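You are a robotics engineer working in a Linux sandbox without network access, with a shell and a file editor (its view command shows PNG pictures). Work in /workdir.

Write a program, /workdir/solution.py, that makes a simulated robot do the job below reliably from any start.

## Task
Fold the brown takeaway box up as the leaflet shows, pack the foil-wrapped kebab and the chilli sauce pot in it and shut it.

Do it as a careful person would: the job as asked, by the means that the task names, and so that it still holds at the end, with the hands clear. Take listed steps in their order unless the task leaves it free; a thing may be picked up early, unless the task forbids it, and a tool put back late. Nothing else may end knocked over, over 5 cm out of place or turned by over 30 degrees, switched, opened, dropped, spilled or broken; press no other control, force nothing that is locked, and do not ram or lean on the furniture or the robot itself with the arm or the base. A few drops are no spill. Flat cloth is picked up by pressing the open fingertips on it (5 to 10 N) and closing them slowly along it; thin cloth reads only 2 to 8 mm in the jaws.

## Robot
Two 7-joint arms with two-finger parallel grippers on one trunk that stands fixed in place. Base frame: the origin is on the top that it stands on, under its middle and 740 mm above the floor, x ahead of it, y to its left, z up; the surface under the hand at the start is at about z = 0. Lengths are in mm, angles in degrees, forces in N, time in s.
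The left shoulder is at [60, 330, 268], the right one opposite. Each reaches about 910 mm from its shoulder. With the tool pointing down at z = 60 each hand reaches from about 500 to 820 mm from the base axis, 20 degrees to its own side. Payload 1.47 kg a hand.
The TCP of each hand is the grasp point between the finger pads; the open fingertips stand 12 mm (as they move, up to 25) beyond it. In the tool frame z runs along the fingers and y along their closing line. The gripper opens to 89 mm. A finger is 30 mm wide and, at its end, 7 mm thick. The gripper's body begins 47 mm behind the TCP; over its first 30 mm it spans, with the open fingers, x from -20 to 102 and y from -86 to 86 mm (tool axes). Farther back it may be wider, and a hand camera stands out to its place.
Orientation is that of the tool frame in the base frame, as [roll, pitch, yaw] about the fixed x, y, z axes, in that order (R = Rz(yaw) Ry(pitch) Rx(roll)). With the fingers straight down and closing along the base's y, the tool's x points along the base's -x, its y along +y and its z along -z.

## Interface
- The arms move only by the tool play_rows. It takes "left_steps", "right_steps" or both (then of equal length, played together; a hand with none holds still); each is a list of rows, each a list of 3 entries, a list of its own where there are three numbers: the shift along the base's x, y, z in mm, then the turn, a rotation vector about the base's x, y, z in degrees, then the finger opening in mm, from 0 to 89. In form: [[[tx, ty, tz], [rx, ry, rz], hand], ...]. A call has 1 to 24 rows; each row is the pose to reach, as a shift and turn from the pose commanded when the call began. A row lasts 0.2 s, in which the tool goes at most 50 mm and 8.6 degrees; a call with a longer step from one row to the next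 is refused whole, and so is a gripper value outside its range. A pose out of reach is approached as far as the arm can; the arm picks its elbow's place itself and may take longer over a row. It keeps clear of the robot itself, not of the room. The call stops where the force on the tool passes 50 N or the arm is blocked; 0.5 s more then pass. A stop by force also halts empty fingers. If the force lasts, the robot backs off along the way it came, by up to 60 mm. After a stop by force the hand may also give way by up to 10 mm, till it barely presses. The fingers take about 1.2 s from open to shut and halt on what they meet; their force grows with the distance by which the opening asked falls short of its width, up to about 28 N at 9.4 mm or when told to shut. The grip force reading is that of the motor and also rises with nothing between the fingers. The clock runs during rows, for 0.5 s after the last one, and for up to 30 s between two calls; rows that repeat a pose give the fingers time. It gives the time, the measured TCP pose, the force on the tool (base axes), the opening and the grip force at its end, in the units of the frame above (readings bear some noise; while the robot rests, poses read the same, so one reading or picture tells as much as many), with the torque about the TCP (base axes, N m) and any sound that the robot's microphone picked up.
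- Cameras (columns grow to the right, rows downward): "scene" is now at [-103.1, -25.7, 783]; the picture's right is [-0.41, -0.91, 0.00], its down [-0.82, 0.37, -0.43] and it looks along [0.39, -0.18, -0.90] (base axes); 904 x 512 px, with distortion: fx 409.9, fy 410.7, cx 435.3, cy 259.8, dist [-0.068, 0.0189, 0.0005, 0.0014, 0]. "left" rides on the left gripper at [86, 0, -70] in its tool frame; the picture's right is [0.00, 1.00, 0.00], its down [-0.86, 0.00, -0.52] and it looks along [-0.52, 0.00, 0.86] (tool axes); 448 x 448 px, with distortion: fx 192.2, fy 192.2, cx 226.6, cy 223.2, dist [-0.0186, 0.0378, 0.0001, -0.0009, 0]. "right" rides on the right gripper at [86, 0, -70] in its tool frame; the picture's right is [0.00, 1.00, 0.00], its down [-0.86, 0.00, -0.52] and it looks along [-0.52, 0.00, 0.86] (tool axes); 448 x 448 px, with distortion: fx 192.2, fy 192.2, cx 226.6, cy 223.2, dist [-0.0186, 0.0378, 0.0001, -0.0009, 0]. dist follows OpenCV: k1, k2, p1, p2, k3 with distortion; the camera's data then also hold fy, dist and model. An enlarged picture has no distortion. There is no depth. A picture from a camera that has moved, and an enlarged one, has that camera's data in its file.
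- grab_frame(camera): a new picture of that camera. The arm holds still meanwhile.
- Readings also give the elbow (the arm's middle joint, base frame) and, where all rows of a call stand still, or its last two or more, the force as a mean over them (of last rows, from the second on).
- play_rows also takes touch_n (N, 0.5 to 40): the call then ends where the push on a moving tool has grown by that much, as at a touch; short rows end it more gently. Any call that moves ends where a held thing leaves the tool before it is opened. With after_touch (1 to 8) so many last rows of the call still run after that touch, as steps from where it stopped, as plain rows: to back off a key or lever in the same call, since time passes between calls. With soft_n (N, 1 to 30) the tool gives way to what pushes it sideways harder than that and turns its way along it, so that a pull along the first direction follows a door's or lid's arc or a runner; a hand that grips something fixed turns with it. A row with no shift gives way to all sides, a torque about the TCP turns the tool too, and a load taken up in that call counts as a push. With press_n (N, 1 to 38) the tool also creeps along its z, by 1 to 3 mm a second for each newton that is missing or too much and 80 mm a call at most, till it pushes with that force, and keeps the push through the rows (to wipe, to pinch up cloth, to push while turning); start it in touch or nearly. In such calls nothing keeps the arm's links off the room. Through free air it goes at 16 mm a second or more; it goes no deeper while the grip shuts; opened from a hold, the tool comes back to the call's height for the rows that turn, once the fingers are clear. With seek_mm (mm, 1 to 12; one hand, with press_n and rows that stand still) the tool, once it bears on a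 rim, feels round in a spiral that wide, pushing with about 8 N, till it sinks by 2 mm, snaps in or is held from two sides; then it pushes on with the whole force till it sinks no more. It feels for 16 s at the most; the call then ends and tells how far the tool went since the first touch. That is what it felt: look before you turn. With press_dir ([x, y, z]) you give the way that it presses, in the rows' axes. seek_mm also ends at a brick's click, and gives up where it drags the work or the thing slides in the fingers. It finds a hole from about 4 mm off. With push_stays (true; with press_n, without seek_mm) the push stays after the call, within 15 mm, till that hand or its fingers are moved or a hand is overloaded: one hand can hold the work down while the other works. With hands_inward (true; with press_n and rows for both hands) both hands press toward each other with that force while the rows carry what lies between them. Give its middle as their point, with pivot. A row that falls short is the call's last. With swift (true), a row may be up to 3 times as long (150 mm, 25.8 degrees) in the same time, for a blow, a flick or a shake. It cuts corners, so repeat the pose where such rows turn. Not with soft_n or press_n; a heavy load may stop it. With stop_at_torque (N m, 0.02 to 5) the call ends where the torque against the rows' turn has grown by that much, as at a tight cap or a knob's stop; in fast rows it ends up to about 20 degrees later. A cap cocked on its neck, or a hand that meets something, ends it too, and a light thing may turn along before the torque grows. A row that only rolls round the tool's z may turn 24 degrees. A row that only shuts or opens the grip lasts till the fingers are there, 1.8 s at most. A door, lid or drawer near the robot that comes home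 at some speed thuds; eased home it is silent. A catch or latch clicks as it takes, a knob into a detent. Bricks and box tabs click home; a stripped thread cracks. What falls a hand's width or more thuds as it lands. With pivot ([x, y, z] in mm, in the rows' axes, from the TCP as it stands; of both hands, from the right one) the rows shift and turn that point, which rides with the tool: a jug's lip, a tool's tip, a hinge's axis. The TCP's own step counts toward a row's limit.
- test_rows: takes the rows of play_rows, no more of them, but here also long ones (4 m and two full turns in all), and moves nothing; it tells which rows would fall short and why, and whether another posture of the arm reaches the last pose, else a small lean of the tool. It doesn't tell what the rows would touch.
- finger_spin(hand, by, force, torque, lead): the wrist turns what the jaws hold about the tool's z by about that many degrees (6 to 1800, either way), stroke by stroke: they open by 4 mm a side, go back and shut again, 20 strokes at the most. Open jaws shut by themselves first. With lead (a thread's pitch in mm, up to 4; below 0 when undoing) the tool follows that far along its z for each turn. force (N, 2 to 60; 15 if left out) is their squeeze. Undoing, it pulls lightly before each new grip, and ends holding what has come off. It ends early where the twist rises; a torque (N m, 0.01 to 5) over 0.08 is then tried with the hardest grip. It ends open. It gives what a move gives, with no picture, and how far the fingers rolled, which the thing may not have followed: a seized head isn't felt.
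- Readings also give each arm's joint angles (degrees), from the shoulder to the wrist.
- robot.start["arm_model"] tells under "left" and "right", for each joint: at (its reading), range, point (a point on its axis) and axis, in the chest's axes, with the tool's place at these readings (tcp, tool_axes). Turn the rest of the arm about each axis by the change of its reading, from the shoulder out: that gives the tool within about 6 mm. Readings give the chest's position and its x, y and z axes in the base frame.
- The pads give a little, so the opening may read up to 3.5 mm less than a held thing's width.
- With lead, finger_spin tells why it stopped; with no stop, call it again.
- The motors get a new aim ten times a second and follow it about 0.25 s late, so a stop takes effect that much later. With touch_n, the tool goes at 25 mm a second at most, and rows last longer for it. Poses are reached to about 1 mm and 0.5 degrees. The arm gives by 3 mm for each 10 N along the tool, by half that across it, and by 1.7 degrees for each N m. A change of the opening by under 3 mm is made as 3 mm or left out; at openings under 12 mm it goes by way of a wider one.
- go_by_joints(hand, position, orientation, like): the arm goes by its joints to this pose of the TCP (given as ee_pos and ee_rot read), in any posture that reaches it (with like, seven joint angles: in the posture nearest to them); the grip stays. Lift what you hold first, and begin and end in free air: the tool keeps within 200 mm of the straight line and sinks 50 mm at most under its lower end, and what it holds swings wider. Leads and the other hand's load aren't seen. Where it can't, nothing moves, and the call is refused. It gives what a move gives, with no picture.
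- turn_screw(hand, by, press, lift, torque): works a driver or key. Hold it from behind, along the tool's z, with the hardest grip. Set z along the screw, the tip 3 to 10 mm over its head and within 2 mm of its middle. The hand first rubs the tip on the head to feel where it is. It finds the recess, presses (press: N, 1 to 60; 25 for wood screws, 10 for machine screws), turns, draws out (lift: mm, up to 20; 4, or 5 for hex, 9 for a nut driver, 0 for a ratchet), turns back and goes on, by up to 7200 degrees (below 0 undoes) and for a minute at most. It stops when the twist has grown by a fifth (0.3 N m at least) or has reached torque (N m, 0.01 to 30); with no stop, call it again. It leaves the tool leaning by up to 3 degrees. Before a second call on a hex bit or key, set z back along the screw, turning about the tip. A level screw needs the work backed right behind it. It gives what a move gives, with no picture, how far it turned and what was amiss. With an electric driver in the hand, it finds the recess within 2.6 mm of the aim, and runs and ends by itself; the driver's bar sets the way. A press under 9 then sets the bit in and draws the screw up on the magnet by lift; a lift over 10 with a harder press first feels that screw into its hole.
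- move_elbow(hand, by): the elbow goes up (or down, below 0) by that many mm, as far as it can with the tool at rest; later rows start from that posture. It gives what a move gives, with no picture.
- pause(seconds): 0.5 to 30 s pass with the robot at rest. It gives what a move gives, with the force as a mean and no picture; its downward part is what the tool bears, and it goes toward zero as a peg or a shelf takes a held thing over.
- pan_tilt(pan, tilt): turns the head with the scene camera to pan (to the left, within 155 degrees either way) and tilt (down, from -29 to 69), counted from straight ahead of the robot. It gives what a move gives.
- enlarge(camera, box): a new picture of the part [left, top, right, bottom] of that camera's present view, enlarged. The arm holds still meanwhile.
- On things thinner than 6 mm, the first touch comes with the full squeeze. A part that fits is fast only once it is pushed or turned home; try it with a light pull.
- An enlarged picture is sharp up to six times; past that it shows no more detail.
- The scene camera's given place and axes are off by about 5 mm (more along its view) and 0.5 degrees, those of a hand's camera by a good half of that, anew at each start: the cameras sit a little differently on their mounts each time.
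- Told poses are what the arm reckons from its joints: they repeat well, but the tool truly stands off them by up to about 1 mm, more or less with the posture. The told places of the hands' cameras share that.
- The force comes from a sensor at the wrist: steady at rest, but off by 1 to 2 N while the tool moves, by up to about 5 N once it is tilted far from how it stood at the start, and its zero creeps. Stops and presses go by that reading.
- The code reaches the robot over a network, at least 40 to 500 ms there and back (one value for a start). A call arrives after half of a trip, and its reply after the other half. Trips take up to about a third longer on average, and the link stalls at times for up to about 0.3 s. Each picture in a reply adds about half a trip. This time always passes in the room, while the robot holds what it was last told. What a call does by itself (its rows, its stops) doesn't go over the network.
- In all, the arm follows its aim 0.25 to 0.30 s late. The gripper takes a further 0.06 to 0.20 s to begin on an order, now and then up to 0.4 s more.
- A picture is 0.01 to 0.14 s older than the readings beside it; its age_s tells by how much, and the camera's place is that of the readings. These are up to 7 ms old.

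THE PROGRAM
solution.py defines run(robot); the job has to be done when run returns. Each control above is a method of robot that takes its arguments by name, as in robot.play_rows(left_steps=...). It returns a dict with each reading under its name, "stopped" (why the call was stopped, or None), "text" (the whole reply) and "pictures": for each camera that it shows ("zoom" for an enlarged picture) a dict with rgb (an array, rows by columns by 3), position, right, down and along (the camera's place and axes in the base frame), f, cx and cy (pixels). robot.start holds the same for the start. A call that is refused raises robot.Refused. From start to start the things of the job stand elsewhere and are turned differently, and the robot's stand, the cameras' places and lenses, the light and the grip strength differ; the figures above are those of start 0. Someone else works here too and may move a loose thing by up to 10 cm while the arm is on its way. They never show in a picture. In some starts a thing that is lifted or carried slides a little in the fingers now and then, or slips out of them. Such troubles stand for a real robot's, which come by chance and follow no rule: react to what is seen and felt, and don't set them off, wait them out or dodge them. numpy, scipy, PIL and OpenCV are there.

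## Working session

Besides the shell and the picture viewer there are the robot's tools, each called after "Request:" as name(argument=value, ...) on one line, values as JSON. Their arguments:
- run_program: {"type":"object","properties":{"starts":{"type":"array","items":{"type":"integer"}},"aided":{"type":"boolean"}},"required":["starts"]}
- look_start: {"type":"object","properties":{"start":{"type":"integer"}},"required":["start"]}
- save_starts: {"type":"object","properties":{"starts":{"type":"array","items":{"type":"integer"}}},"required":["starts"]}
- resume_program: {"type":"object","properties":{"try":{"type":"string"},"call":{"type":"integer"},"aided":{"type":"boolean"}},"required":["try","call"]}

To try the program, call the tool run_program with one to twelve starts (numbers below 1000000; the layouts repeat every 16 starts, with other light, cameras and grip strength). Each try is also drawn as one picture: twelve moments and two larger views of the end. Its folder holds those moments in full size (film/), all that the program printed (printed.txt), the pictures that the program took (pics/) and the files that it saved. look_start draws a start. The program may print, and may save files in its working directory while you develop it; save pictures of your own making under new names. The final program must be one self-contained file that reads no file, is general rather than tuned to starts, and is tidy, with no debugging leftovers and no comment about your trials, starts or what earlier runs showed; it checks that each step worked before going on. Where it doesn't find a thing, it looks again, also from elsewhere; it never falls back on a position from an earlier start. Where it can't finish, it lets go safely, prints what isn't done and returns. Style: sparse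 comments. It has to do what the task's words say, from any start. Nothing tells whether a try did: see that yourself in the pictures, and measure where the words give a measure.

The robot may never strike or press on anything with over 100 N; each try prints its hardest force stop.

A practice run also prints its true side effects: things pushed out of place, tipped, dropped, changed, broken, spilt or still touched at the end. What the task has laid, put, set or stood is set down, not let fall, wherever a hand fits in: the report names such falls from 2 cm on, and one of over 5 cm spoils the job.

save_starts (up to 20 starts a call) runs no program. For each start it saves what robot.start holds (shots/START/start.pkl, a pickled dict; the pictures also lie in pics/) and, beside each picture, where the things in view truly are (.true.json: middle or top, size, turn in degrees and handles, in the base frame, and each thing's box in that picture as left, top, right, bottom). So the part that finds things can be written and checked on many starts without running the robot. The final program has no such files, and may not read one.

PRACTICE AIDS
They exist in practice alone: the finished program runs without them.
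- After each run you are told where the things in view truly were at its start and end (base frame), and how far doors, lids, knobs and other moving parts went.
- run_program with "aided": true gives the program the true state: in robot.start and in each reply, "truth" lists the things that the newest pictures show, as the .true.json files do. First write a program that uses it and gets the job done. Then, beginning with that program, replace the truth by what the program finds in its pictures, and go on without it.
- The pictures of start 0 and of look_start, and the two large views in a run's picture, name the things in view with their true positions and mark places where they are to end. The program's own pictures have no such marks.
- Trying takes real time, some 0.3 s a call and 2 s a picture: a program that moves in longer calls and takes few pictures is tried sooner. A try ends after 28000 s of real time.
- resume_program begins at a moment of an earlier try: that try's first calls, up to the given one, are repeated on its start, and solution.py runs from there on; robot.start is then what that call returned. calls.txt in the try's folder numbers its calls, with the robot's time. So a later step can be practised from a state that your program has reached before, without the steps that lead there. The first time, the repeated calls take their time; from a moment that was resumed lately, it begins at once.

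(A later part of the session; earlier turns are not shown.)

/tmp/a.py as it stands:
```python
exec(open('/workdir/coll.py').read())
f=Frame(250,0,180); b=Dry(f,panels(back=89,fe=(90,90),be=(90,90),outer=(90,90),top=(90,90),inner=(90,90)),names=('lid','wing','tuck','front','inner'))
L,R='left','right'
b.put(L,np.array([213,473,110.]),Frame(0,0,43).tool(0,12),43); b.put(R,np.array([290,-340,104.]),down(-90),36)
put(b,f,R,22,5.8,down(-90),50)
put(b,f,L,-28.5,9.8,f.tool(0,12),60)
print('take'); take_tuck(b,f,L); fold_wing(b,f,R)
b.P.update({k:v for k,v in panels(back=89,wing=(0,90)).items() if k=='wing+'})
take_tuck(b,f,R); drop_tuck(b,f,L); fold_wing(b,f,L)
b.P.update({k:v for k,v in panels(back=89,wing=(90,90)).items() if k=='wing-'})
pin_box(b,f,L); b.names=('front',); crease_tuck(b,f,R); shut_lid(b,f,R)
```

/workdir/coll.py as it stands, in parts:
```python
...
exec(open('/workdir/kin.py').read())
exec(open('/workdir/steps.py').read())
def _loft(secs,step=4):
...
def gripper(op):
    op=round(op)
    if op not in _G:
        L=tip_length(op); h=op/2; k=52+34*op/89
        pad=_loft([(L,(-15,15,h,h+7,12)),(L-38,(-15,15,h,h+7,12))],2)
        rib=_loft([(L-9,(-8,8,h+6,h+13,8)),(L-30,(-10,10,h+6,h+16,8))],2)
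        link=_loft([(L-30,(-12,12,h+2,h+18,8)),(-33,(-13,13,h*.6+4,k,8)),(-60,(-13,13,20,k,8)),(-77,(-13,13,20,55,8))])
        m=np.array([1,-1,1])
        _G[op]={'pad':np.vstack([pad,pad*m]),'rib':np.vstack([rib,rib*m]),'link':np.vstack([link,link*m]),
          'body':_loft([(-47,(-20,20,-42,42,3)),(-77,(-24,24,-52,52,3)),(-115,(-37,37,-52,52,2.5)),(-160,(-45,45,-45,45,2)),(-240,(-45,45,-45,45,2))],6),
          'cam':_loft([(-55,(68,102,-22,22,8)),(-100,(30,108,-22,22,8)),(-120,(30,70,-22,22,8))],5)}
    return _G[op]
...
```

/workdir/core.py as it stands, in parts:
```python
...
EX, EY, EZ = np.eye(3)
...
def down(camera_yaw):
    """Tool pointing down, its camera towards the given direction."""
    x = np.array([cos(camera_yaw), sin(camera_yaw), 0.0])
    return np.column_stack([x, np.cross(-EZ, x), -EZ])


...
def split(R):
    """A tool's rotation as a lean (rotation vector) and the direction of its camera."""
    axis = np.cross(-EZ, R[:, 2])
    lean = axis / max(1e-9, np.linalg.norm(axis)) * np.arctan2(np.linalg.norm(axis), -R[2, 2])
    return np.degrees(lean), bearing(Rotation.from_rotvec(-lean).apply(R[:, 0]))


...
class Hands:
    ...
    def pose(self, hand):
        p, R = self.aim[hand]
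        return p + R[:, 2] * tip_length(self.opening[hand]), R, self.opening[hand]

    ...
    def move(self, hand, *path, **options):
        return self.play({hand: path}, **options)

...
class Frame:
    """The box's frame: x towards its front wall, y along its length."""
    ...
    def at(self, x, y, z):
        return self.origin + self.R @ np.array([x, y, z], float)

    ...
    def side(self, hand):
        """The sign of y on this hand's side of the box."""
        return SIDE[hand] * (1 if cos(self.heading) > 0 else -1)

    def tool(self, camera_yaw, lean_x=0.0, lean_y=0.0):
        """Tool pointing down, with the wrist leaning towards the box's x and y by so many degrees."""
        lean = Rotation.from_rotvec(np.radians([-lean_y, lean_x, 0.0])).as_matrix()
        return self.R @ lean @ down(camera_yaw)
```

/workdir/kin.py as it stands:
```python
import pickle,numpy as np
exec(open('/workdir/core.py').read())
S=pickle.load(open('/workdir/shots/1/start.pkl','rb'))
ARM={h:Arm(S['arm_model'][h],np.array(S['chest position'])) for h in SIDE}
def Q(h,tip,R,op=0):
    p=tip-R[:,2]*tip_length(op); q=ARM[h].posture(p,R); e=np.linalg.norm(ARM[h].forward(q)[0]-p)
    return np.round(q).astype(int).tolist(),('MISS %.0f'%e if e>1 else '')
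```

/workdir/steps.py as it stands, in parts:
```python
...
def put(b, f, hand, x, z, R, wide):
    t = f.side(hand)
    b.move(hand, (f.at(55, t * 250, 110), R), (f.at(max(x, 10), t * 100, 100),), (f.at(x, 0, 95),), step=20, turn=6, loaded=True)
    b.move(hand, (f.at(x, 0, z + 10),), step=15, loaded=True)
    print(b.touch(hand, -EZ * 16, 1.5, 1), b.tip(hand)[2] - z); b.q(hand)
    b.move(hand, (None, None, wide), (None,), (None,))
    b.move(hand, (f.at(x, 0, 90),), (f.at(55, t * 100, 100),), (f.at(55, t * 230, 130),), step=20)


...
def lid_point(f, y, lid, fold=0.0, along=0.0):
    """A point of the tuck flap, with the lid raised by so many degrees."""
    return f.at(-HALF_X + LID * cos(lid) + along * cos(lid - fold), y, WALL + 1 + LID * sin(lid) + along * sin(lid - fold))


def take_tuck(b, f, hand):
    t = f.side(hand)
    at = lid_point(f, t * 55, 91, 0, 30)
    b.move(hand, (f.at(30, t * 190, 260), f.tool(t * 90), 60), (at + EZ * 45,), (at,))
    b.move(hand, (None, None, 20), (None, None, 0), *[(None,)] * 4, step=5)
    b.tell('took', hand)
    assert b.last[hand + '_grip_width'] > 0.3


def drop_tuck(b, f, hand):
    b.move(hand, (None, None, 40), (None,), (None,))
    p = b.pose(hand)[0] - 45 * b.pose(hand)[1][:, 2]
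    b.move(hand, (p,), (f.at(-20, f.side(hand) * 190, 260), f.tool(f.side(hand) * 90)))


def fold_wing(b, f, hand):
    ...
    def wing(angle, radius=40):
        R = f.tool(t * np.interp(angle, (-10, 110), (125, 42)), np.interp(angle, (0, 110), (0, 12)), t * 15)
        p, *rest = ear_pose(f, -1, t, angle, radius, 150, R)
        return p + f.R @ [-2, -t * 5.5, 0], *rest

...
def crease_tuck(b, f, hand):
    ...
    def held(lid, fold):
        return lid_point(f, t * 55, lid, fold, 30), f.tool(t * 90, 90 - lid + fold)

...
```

View /workdir/tmp/z.png

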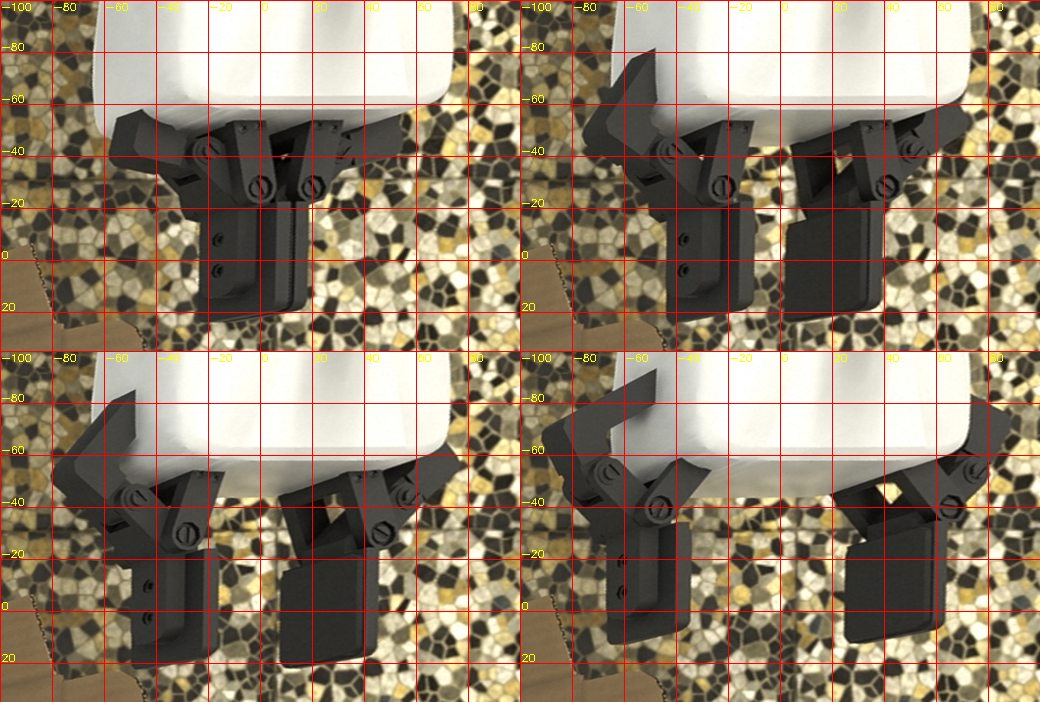

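```bash
cd /workdir
python3 - <<'EOF'
s=open('/workdir/coll.py').read()
s=s.replace("(L-30,(-10,10,h+6,h+16,8))],2)","(L-44,(-10,10,h+6,h+14,8))],2)").replace("link=_loft([(L-30,(-12,12,h+2,h+18,8)),(-33,(-13,13,h*.6+4,k,8))","link=_loft([(L-44,(-12,12,h+2,h+15,8)),(L-62,(-13,13,h*.6+4,k,8))")
s=s.replace("'cam':_loft([(-55,(68,102,-22,22,8)),(-100,(30,108,-22,22,8)),(-120,(30,70,-22,22,8))],5)","'cam':_loft([(-47,(15,102,-22,22,8)),(-77,(15,102,-26,26,8)),(-140,(30,60,-22,22,8))],5)")
open('/workdir/coll.py','w').write(s)
s=open('/workdir/steps.py').read()
s=s.replace("b.move(hand, (f.at(55, t * 250, 110), R), (f.at(max(x, 10), t * 100, 100),), (f.at(x, 0, 95),), step=20, turn=6, loaded=True)","b.move(hand, (f.at(-10, t * 270, 100), R), (f.at(max(x, 10), t * 150, 100),), (f.at(x, 0, 95),), step=20, turn=6, loaded=True)")
s=s.replace("(f.at(55, t * 100, 100),), (f.at(55, t * 230, 130),), step=20)","(f.at(15, t * 100, 100),), (f.at(15, t * 230, 130),), step=20)")
s=s.replace("def take_tuck(b, f, hand):\n    t = f.side(hand)\n    at = lid_point(f, t * 55, 91, 0, 30)\n    b.move(hand, (f.at(30, t * 190, 260), f.tool(t * 90), 60), (at + EZ * 45,), (at,))",
 "def take_tuck(b, f, hand, camera=90):\n    t = f.side(hand)\n    at = lid_point(f, t * 58, 91, 0, 30)\n    b.move(hand, (f.at(0, t * 220, 265), f.tool(t * camera), 60), (at + EZ * 50,), (at,))")
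s=s.replace("lid_point(f, t * 55, lid, fold, 30), f.tool(t * 90, 90 - lid + fold)","lid_point(f, t * 58, lid, fold, 30), f.tool(-t * 90, 90 - lid + fold)")
s=s.replace("b.move(hand, (p,), (f.at(-20, f.side(hand) * 190, 260), f.tool(f.side(hand) * 90)))","b.move(hand, (p,), (f.at(-20, f.side(hand) * 200, 265), down(split(b.pose(hand)[1])[1])))")
s=s.replace("(125, 42)), np.interp(angle, (0, 110), (0, 12)), t * 15)","(125, 52)), np.interp(angle, (0, 110), (0, 14)), t * 17)")
open('/workdir/steps.py','w').write(s)
s=open('/tmp/a.py').read()
s=s.replace("Frame(250,0,180)","Frame(265,0,180)").replace("22,5.8,down(-90),50","15,13.8,down(-90),47").replace("-28.5,9.8,f.tool(0,12)","-33,16.8,f.tool(0,10)").replace("b.names=('front',); crease","drop_tuck(b,f,R); take_tuck(b,f,R,-90); b.names=('front',); crease")
open('/tmp/a.py','w').write(s)
EOF
python3 /tmp/a.py | cut -c1-170 | grep -v '^--' | head -42
```

```text
1 r J1 2..60 J4<172 J5 0..0 J6>43 J7 92..150 | 
2 r J1 60..60 J4<147 J5 0..0 J6>29 J7 150..150 | 
3 r J1 60..60 J4<148 J5 0..0 J6>27 J7 150..150 | r:front/link 5
True 0.399999999999995
4 r J1 60..60 J4<148 J5 0..0 J6>27 J7 150..150 | r:front/rib 10, r:front/link 3, r:lid/link 9
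5 r J1 28..60 J4<170 J5 0..0 J6>31 J7 118..150 | r:front/rib 11, r:lid/link 9, r:tuck/link 11, r:wing+/link 10
6 l J1 -42..-20 J4<176 J5 0..5 J6>64 J7 -83..-5 | 
7 l J1 -19..14 J4<181 J5 -2..5 J6>54 J7 -149..-86 | 
8 l J1 15..58 J4<181 J5 -14..-2 J6>36 J7 -159..-111 | 
9 l J1 56..57 J4<147 J5 -21..-15 J6>24 J7 -110..-105 | 
10 l J1 56..56 J4<147 J5 -22..-22 J6>22 J7 -104..-104 | l:front/cam 11
True 0.399999999999995
11 l J1 56..56 J4<147 J5 -23..-23 J6>22 J7 -103..-103 | l:front/cam 8
12 l J1 34..57 J4<177 J5 -20..-6 J6>25 J7 -144..-106 | 
take
13 l J1 31..33 J4<177 J5 -6..-3 J6>62 J7 -136..-32 | 
14 l J1 29..31 J4<164 J5 -3..-1 J6>71 J7 -25..73 | 
15 l J1 28..45 J4<152 J5 -1..0 J6>64 J7 80..135 | 
16 l J1 45..45 J4<132 J5 0..0 J6>64 J7 135..135 | l:tuck/pad -25, l:tuck/rib 4
17 r J1 14..27 J4<168 J5 2..21 J6>46 J7 60..110 | r:wing+/rib 11
18 r J1 26..38 J4<169 J5 12..21 J6>38 J7 67..136 | r:wing+/pad -15, r:wing+/rib -6
19 r J1 39..48 J4<171 J5 2..11 J6>27 J7 143..174 | r:tuck/link 8
20 r J1 28..48 J4<171 J5 2..12 J6>28 J7 130..174 | 
21 r J1 27..45 J4<163 J5 0..9 J6>64 J7 118..135 | hands 11
22 r J1 45..45 J4<132 J5 0..0 J6>64 J7 135..135 | r:tuck/pad -25, r:tuck/rib 4, hands 11
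23 l J1 45..45 J4<132 J5 0..0 J6>64 J7 135..135 | hands 11
24 l J1 30..45 J4<143 J5 0..0 J6>68 J7 120..135 | hands 11
25 l J1 14..28 J4<155 J5 2..22 J6>46 J7 60..113 | l:wing-/rib 11
26 l J1 26..38 J4<169 J5 12..21 J6>38 J7 67..136 | l:wing-/pad -15, l:wing-/rib -6
27 l J1 39..48 J4<171 J5 2..11 J6>27 J7 143..174 | l:tuck/link 8
28 l J1 28..48 J4<171 J5 2..12 J6>28 J7 130..174 | 
29 l J1 31..53 J4<167 J5 0..9 J6>41 J7 131..143 | l:inner-/pad 10, l:wing-/link 8, l:wing-/body 11
30 l J1 53..53 J4<167 J5 0..0 J6>38 J7 143..143 | l:inner-/pad 1, l:wing-/link 7, l:wing-/body 8
31 l J1 53..53 J4<167 J5 0..0 J6>38 J7 143..143 | l:inner-/pad 1, l:wing-/link 7, l:wing-/body 8
32 r J1 45..45 J4<132 J5 0..0 J6>64 J7 135..135 | 
33 r J1 30..45 J4<143 J5 0..0 J6>68 J7 120..135 | 
34 r J1 29..30 J4<146 J5 0..0 J6>81 J7 -6..112 | 
35 r J1 28..45 J4<147 J5 0..0 J6>64 J7 -62..-14 | 
36 r J1 45..45 J4<132 J5 0..0 J6>64 J7 -45..-45 | r:tuck/pad -25, r:tuck/rib 4
37 r J1 47..67 J4<159 J5 -86..-4 J6>43 J7 -42..42 | 
38 r J1 68..76 J4<159 J5 -85..-64 J6>55 J7 26..40 | hands 9
39 r J1 76..76 J4<159 J5 -64..-64 J6>58 J7 26..26 | hands 9
```

```bash
cd /workdir && ls && cat core.py && cat dev.py && cat mk.sh
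```

```text
__pycache__
cam.py
coll.py
core.py
dev.py
kin.py
lib0.py
mk.sh
pics
run.py
runs
shots
solution.py
start0
steps.py
tmp
import numpy as np
import cv2
from scipy.spatial.transform import Rotation

EX, EY, EZ = np.eye(3)
SIDE = {"left": 1, "right": -1}
OTHER = {"left": "right", "right": "left"}
CARD = 1.8
HALF_X, HALF_Y, WALL = 63.5, 100.5, 60.0


def unit(v):
    v = np.asarray(v, float)
    return v / np.linalg.norm(v)


def sin(deg):
    return np.sin(np.radians(deg))


def cos(deg):
    return np.cos(np.radians(deg))


def rot(axis, deg):
    return Rotation.from_rotvec(unit(axis) * np.radians(deg)).as_matrix()


def rotvec(R):
    return np.degrees(Rotation.from_matrix(R).as_rotvec())


def down(camera_yaw):
    """Tool pointing down, its camera towards the given direction."""
    x = np.array([cos(camera_yaw), sin(camera_yaw), 0.0])
    return np.column_stack([x, np.cross(-EZ, x), -EZ])


def bearing(v):
    return np.degrees(np.arctan2(v[1], v[0]))


def wrap(deg):
    return (deg + 180) % 360 - 180


def split(R):
    """A tool's rotation as a lean (rotation vector) and the direction of its camera."""
    axis = np.cross(-EZ, R[:, 2])
    lean = axis / max(1e-9, np.linalg.norm(axis)) * np.arctan2(np.linalg.norm(axis), -R[2, 2])
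    return np.degrees(lean), bearing(Rotation.from_rotvec(-lean).apply(R[:, 0]))


def tip_length(opening):
    """How far the fingertips stand beyond the TCP."""
    return -29.9 + np.sqrt(55.2 ** 2 - (opening / 2 - 9.3) ** 2)


class Failed(Exception):
    pass


class Arm:
    def __init__(self, model, chest):
        self.at = np.array(model["at"])
        self.points = np.array(model["point"]) + chest
        self.axes = np.array([unit(a) for a in model["axis"]])
        self.tcp = np.array(model["tcp"]) + chest
        self.tool = Rotation.from_matrix(np.array(model["tool_axes"]).T).as_matrix()
        self.shoulder = self.points[0]

    def outward(self, point):
        return bearing(np.asarray(point)[:2] - self.shoulder[:2])

    def forward(self, q):
        R, t, points, axes = np.eye(3), np.zeros(3), [], []
        turns = Rotation.from_rotvec(self.axes * np.radians(q - self.at)[:, None]).as_matrix()
        for point, axis, turn in zip(self.points, self.axes, turns):
            points.append(R @ point + t)
            axes.append(R @ axis)
            t, R = t + R @ (point - turn @ point), R @ turn
        return R @ self.tcp + t, R @ self.tool, np.array(points), np.array(axes)

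    def posture(self, p, R):
        """Joint angles for a TCP pose with the elbow straight up."""
        d = p - self.shoulder
        q = np.array([np.degrees(np.arctan2(d[1], d[0])) * np.sign(self.axes[0][2]), 0, 0, 120, 0, 50, 0.0])
        for _ in range(80):
            tcp, tool, points, axes = self.forward(q)
            error = np.r_[(p - tcp) / 300, np.radians(rotvec(R @ tool.T)), -np.radians(q[2])]
            J = np.vstack([np.cross(axes, tcp - points).T / 300, axes.T, np.eye(7)[2]])
            step = np.linalg.solve(J.T @ J + 1e-4 * np.eye(7), J.T @ error)
            q += np.degrees(step * min(1, 0.4 / max(1e-9, np.abs(step).max())))
            if np.abs(error).max() < 1e-4:
                break
        q[6] = (q[6] + 180) % 360 - 180
        return q


class Hands:
    """Moves the hands through poses (point between the fingertips, rotation, opening)."""

    def __init__(self, robot):
        self.robot, self.last = robot, robot.start
        chest = np.array(robot.start["chest position"])
        self.arms = {h: Arm(robot.start["arm_model"][h], chest) for h in SIDE}
        self.opening = {h: float(np.clip(round(self.last[h + "_grip_width"]), 0, 89)) for h in SIDE}
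        self.aim = {h: self.measured(h) for h in SIDE}

    def call(self, name, **args):
        reply = getattr(self.robot, name)(**args)
        if "left_ee_pos" in reply:
            self.last = reply
        return reply

    def measured(self, hand):
        R = Rotation.from_euler("xyz", self.last[hand + "_ee_rot"], degrees=True).as_matrix()
        return np.array(self.last[hand + "_ee_pos"], float), R

    def sync(self, hand):
        self.aim[hand] = self.measured(hand)

    def force(self, hand):
        return np.array(self.last[hand + "_contact_force"], float)

    def tip(self, hand):
        p, R = self.measured(hand)
        return p + R[:, 2] * tip_length(self.opening[hand])

    def pose(self, hand):
        p, R = self.aim[hand]
        return p + R[:, 2] * tip_length(self.opening[hand]), R, self.opening[hand]

    def _turn(self, hand, start, end):
        """Lean and camera direction at the start, and their change by the way that the wrist can go."""
        (lean0, yaw0), (lean1, yaw1) = split(start[1]), split(end[1])
        out0, out1 = (self.arms[hand].outward(pose[0]) for pose in (start, end))
        by = wrap(yaw1 - out1) - wrap(yaw0 - out0) + wrap(out1 - out0)
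        if abs(by) > 330:
            by = wrap(by)
        return np.r_[lean0[:2], yaw0], np.r_[(lean1 - lean0)[:2], by]

    def _rows(self, paths, step, turn):
        now = {h: self.pose(h) for h in paths}
        rows = {h: [] for h in paths}
        for i in range(max(map(len, paths.values()))):
            goal = {}
            for h, path in paths.items():
                given = (*path[min(i, len(path) - 1)], None, None)
                goal[h] = [old if new is None else new for old, new in zip(now[h], given)]
            shift = {h: np.asarray(goal[h][0], float) - now[h][0] for h in paths}
            turns = {h: self._turn(h, now[h], goal[h]) for h in paths}
            n = max(1, *(int(np.ceil(max(np.linalg.norm(shift[h]) / step,
                                         (np.hypot(*turns[h][1][:2]) + abs(turns[h][1][2])) / turn) - 1e-3))
                         for h in paths))
            for h in paths:
                for k in np.arange(1, n + 1) / n:
                    a, b, yaw = turns[h][0] + k * turns[h][1]
                    R = Rotation.from_rotvec(np.radians([a, b, 0])).as_matrix() @ down(yaw)
                    opening = now[h][2] + k * (goal[h][2] - now[h][2])
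                    rows[h].append((now[h][0] + k * shift[h] - R[:, 2] * tip_length(opening), R, opening))
                now[h] = (now[h][0] + shift[h], goal[h][1], goal[h][2])
        return rows

    def play(self, paths, step=30.0, turn=8.0, loaded=False, **options):
        """Plays the paths together. True if a touch that was asked for ended them."""
        rows = self._rows(paths, step, turn)
        while count := len(next(iter(rows.values()))):
            size = int(np.ceil(count / np.ceil(count / min(24, 170 // turn))))
            steps = {h + "_steps": [[(p - self.aim[h][0]).tolist(), rotvec(R @ self.aim[h][1].T).tolist(), float(g)]
                                    for p, R, g in rows[h][:size]] for h in rows}
            reply = self.call("play_rows", **steps, **options)
            stopped, short = reply["stopped"] or "", "out of reach" in reply["text"]
            for h in rows:
                *self.aim[h], self.opening[h] = rows[h][size - 1]
                if stopped or short or "press_n" in options:
                    self.sync(h)
            if "as was asked" in stopped:
                return True
            if "held thing left" in stopped and not loaded and not short:
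                size = int(np.argmin([sum(np.linalg.norm(rows[h][i][0] - self.aim[h][0]) +
                                          5 * np.linalg.norm(rotvec(rows[h][i][1] @ self.aim[h][1].T)) for h in rows)
                                      for i in range(size)]))
            elif stopped or short:
                raise Failed("the arm stopped: " + (stopped or reply["text"].split("out of reach")[1][:160]))
            rows = {h: rows[h][size:] for h in rows}
        return False

    def move(self, hand, *path, **options):
        return self.play({hand: path}, **options)

    def shift(self, hand, by, **options):
        return self.move(hand, (self.pose(hand)[0] + by,), **options)

    def grip(self, hand, opening):
        p, R = self.aim[hand]
        self.move(hand, (p + R[:, 2] * tip_length(opening), None, opening))

    def swing(self, hand, tip, R):
        """Goes through free air by the joints, into the upright posture."""
        p = np.asarray(tip, float) - R[:, 2] * tip_length(self.opening[hand])
        reply = self.call("go_by_joints", hand=hand, position=p.tolist(),
                          orientation=Rotation.from_matrix(R).as_euler("xyz", degrees=True).tolist(),
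                          like=self.arms[hand].posture(p, R).tolist())
        self.sync(hand)
        if reply["stopped"]:
            raise Failed("the arm stopped: " + reply["stopped"])

    def press(self, hand, newtons, direction=-EZ, stays=False, **extra):
        if stays:
            extra["push_stays"] = True
        self.move(hand, *[(None,)] * 4, press_n=newtons, press_dir=unit(direction).tolist(), **extra)

    def touch(self, hand, by, newtons=1.5, step=1.5):
        return self.shift(hand, by, touch_n=newtons, step=step)

    def leave(self, hand, by):
        """Backs out of a contact, after which the aim and the reading agree again."""
        self.shift(hand, by, step=10)
        self.sync(hand)


class Frame:
    """The box's frame: x towards its front wall, y along its length."""

    def __init__(self, x, y, heading):
        self.origin, self.heading, self.R = np.array([x, y, 0.0]), heading, rot(EZ, heading)

    def at(self, x, y, z):
        return self.origin + self.R @ np.array([x, y, z], float)

    def local(self, point):
        return (np.asarray(point) - self.origin) @ self.R

    def side(self, hand):
        """The sign of y on this hand's side of the box."""
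        return SIDE[hand] * (1 if cos(self.heading) > 0 else -1)

    def tool(self, camera_yaw, lean_x=0.0, lean_y=0.0):
        """Tool pointing down, with the wrist leaning towards the box's x and y by so many degrees."""
        lean = Rotation.from_rotvec(np.radians([-lean_y, lean_x, 0.0])).as_matrix()
        return self.R @ lean @ down(camera_yaw)

PIV={'front wall':(63.5,0),'back wall':(-63.5,0),'left outer wall':(0,-101),'right outer wall':(0,101)}
class Dev(Hands):
    def __init__(s,robot):
        super().__init__(robot); s.truth={}; s.note(robot.start); s.n=0; s.skip=()
    def note(s,r):
        if r.get('truth'):
            s.truth={t['name'].replace('brown takeaway box ','').replace('brown takeaway box','box'):t for t in r['truth']}
    def call(s,name,**k):
        r=super().call(name,**k); s.note(r); s.n+=1
        x=[l for l in r['text'].split('\n') if name not in('grab_frame','enlarge') and l and not l.startswith(('left_','right_','left joints','right joints','chest','head pan','time_s')) and 'as was asked' not in l]
        if x: print('   [%d]'%s.n,' | '.join(x)[:200])
        return r
    def true_box(s):
        t=s.truth['box']; a=t['yaw']-90; c=np.array(t['centre'][:2],float)
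        L=[(0,0)]; W=[c]
        for n,p in PIV.items():
            if n in s.truth: L.append(p); W.append(s.truth[n]['pivot'][:2])
        L=np.array(L,float); W=np.array(W,float)
        if len(L)>=3:
            l=L-L.mean(0); w=W-W.mean(0); a2=np.degrees(np.arctan2((l[:,0]*w[:,1]-l[:,1]*w[:,0]).sum(),(l*w).sum()))
            a+=np.clip((a2-a+180)%360-180,-.5,.5)
        c=(W-L@rot(EZ,a)[:2,:2].T).mean(0)
        return Frame(*c,a)
    def ang(s,skip=()):
        return ' '.join('%s=%.0f'%(n.replace('left ','L').replace('right ','R').replace(' wall','').replace(' ',''),t['now']) for n,t in sorted(s.truth.items()) if 'now' in t and abs(t['now'])>1.5 and not any(k in n for k in s.skip))
    def tell(s,tag,*hands):
        f=s.true_box(); t=s.truth['box']
        print('#%d'%s.n,tag,'box %.1f %.1f %.1f'%(*f.origin[:2],f.heading),('z%g tilt%g'%(t['centre'][2],t['tilt']) if t['tilt'] or t['centre'][2]>1 else ''),'|',s.ang(),*['| %s tip%s f%s'%(h[0],np.round(f.local(s.tip(h)),1).tolist(),np.round(s.force(h)@f.R,1).tolist()) for h in hands])
    def snap(s,cam='scene',box=None):
        return s.call('grab_frame',camera=cam) if box is None else s.call('enlarge',camera=cam,box=box)
    def q(s,h): print('   q',h,s.last[h+'_joint angles'])
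    def zoom(s,P,r=110,cam='scene'):
        c=s.snap(cam)['pictures'][cam]; d=np.asarray(P)-np.array(c['position']); z=d@c['along']
        u=c['cx']+c['f']*(d@c['right'])/z; v=c['cy']+c['f']*(d@c['down'])/z; k=c['f']*r/z
        H,W=c['rgb'].shape[:2]
        return s.snap(cam,[int(max(0,u-k)),int(max(0,v-k)),int(min(W,u+k)),int(min(H,v+k))])
#!/bin/bash
cd /workdir; cat core.py dev.py steps.py - > solution.py; python3 -m py_compile solution.py
```

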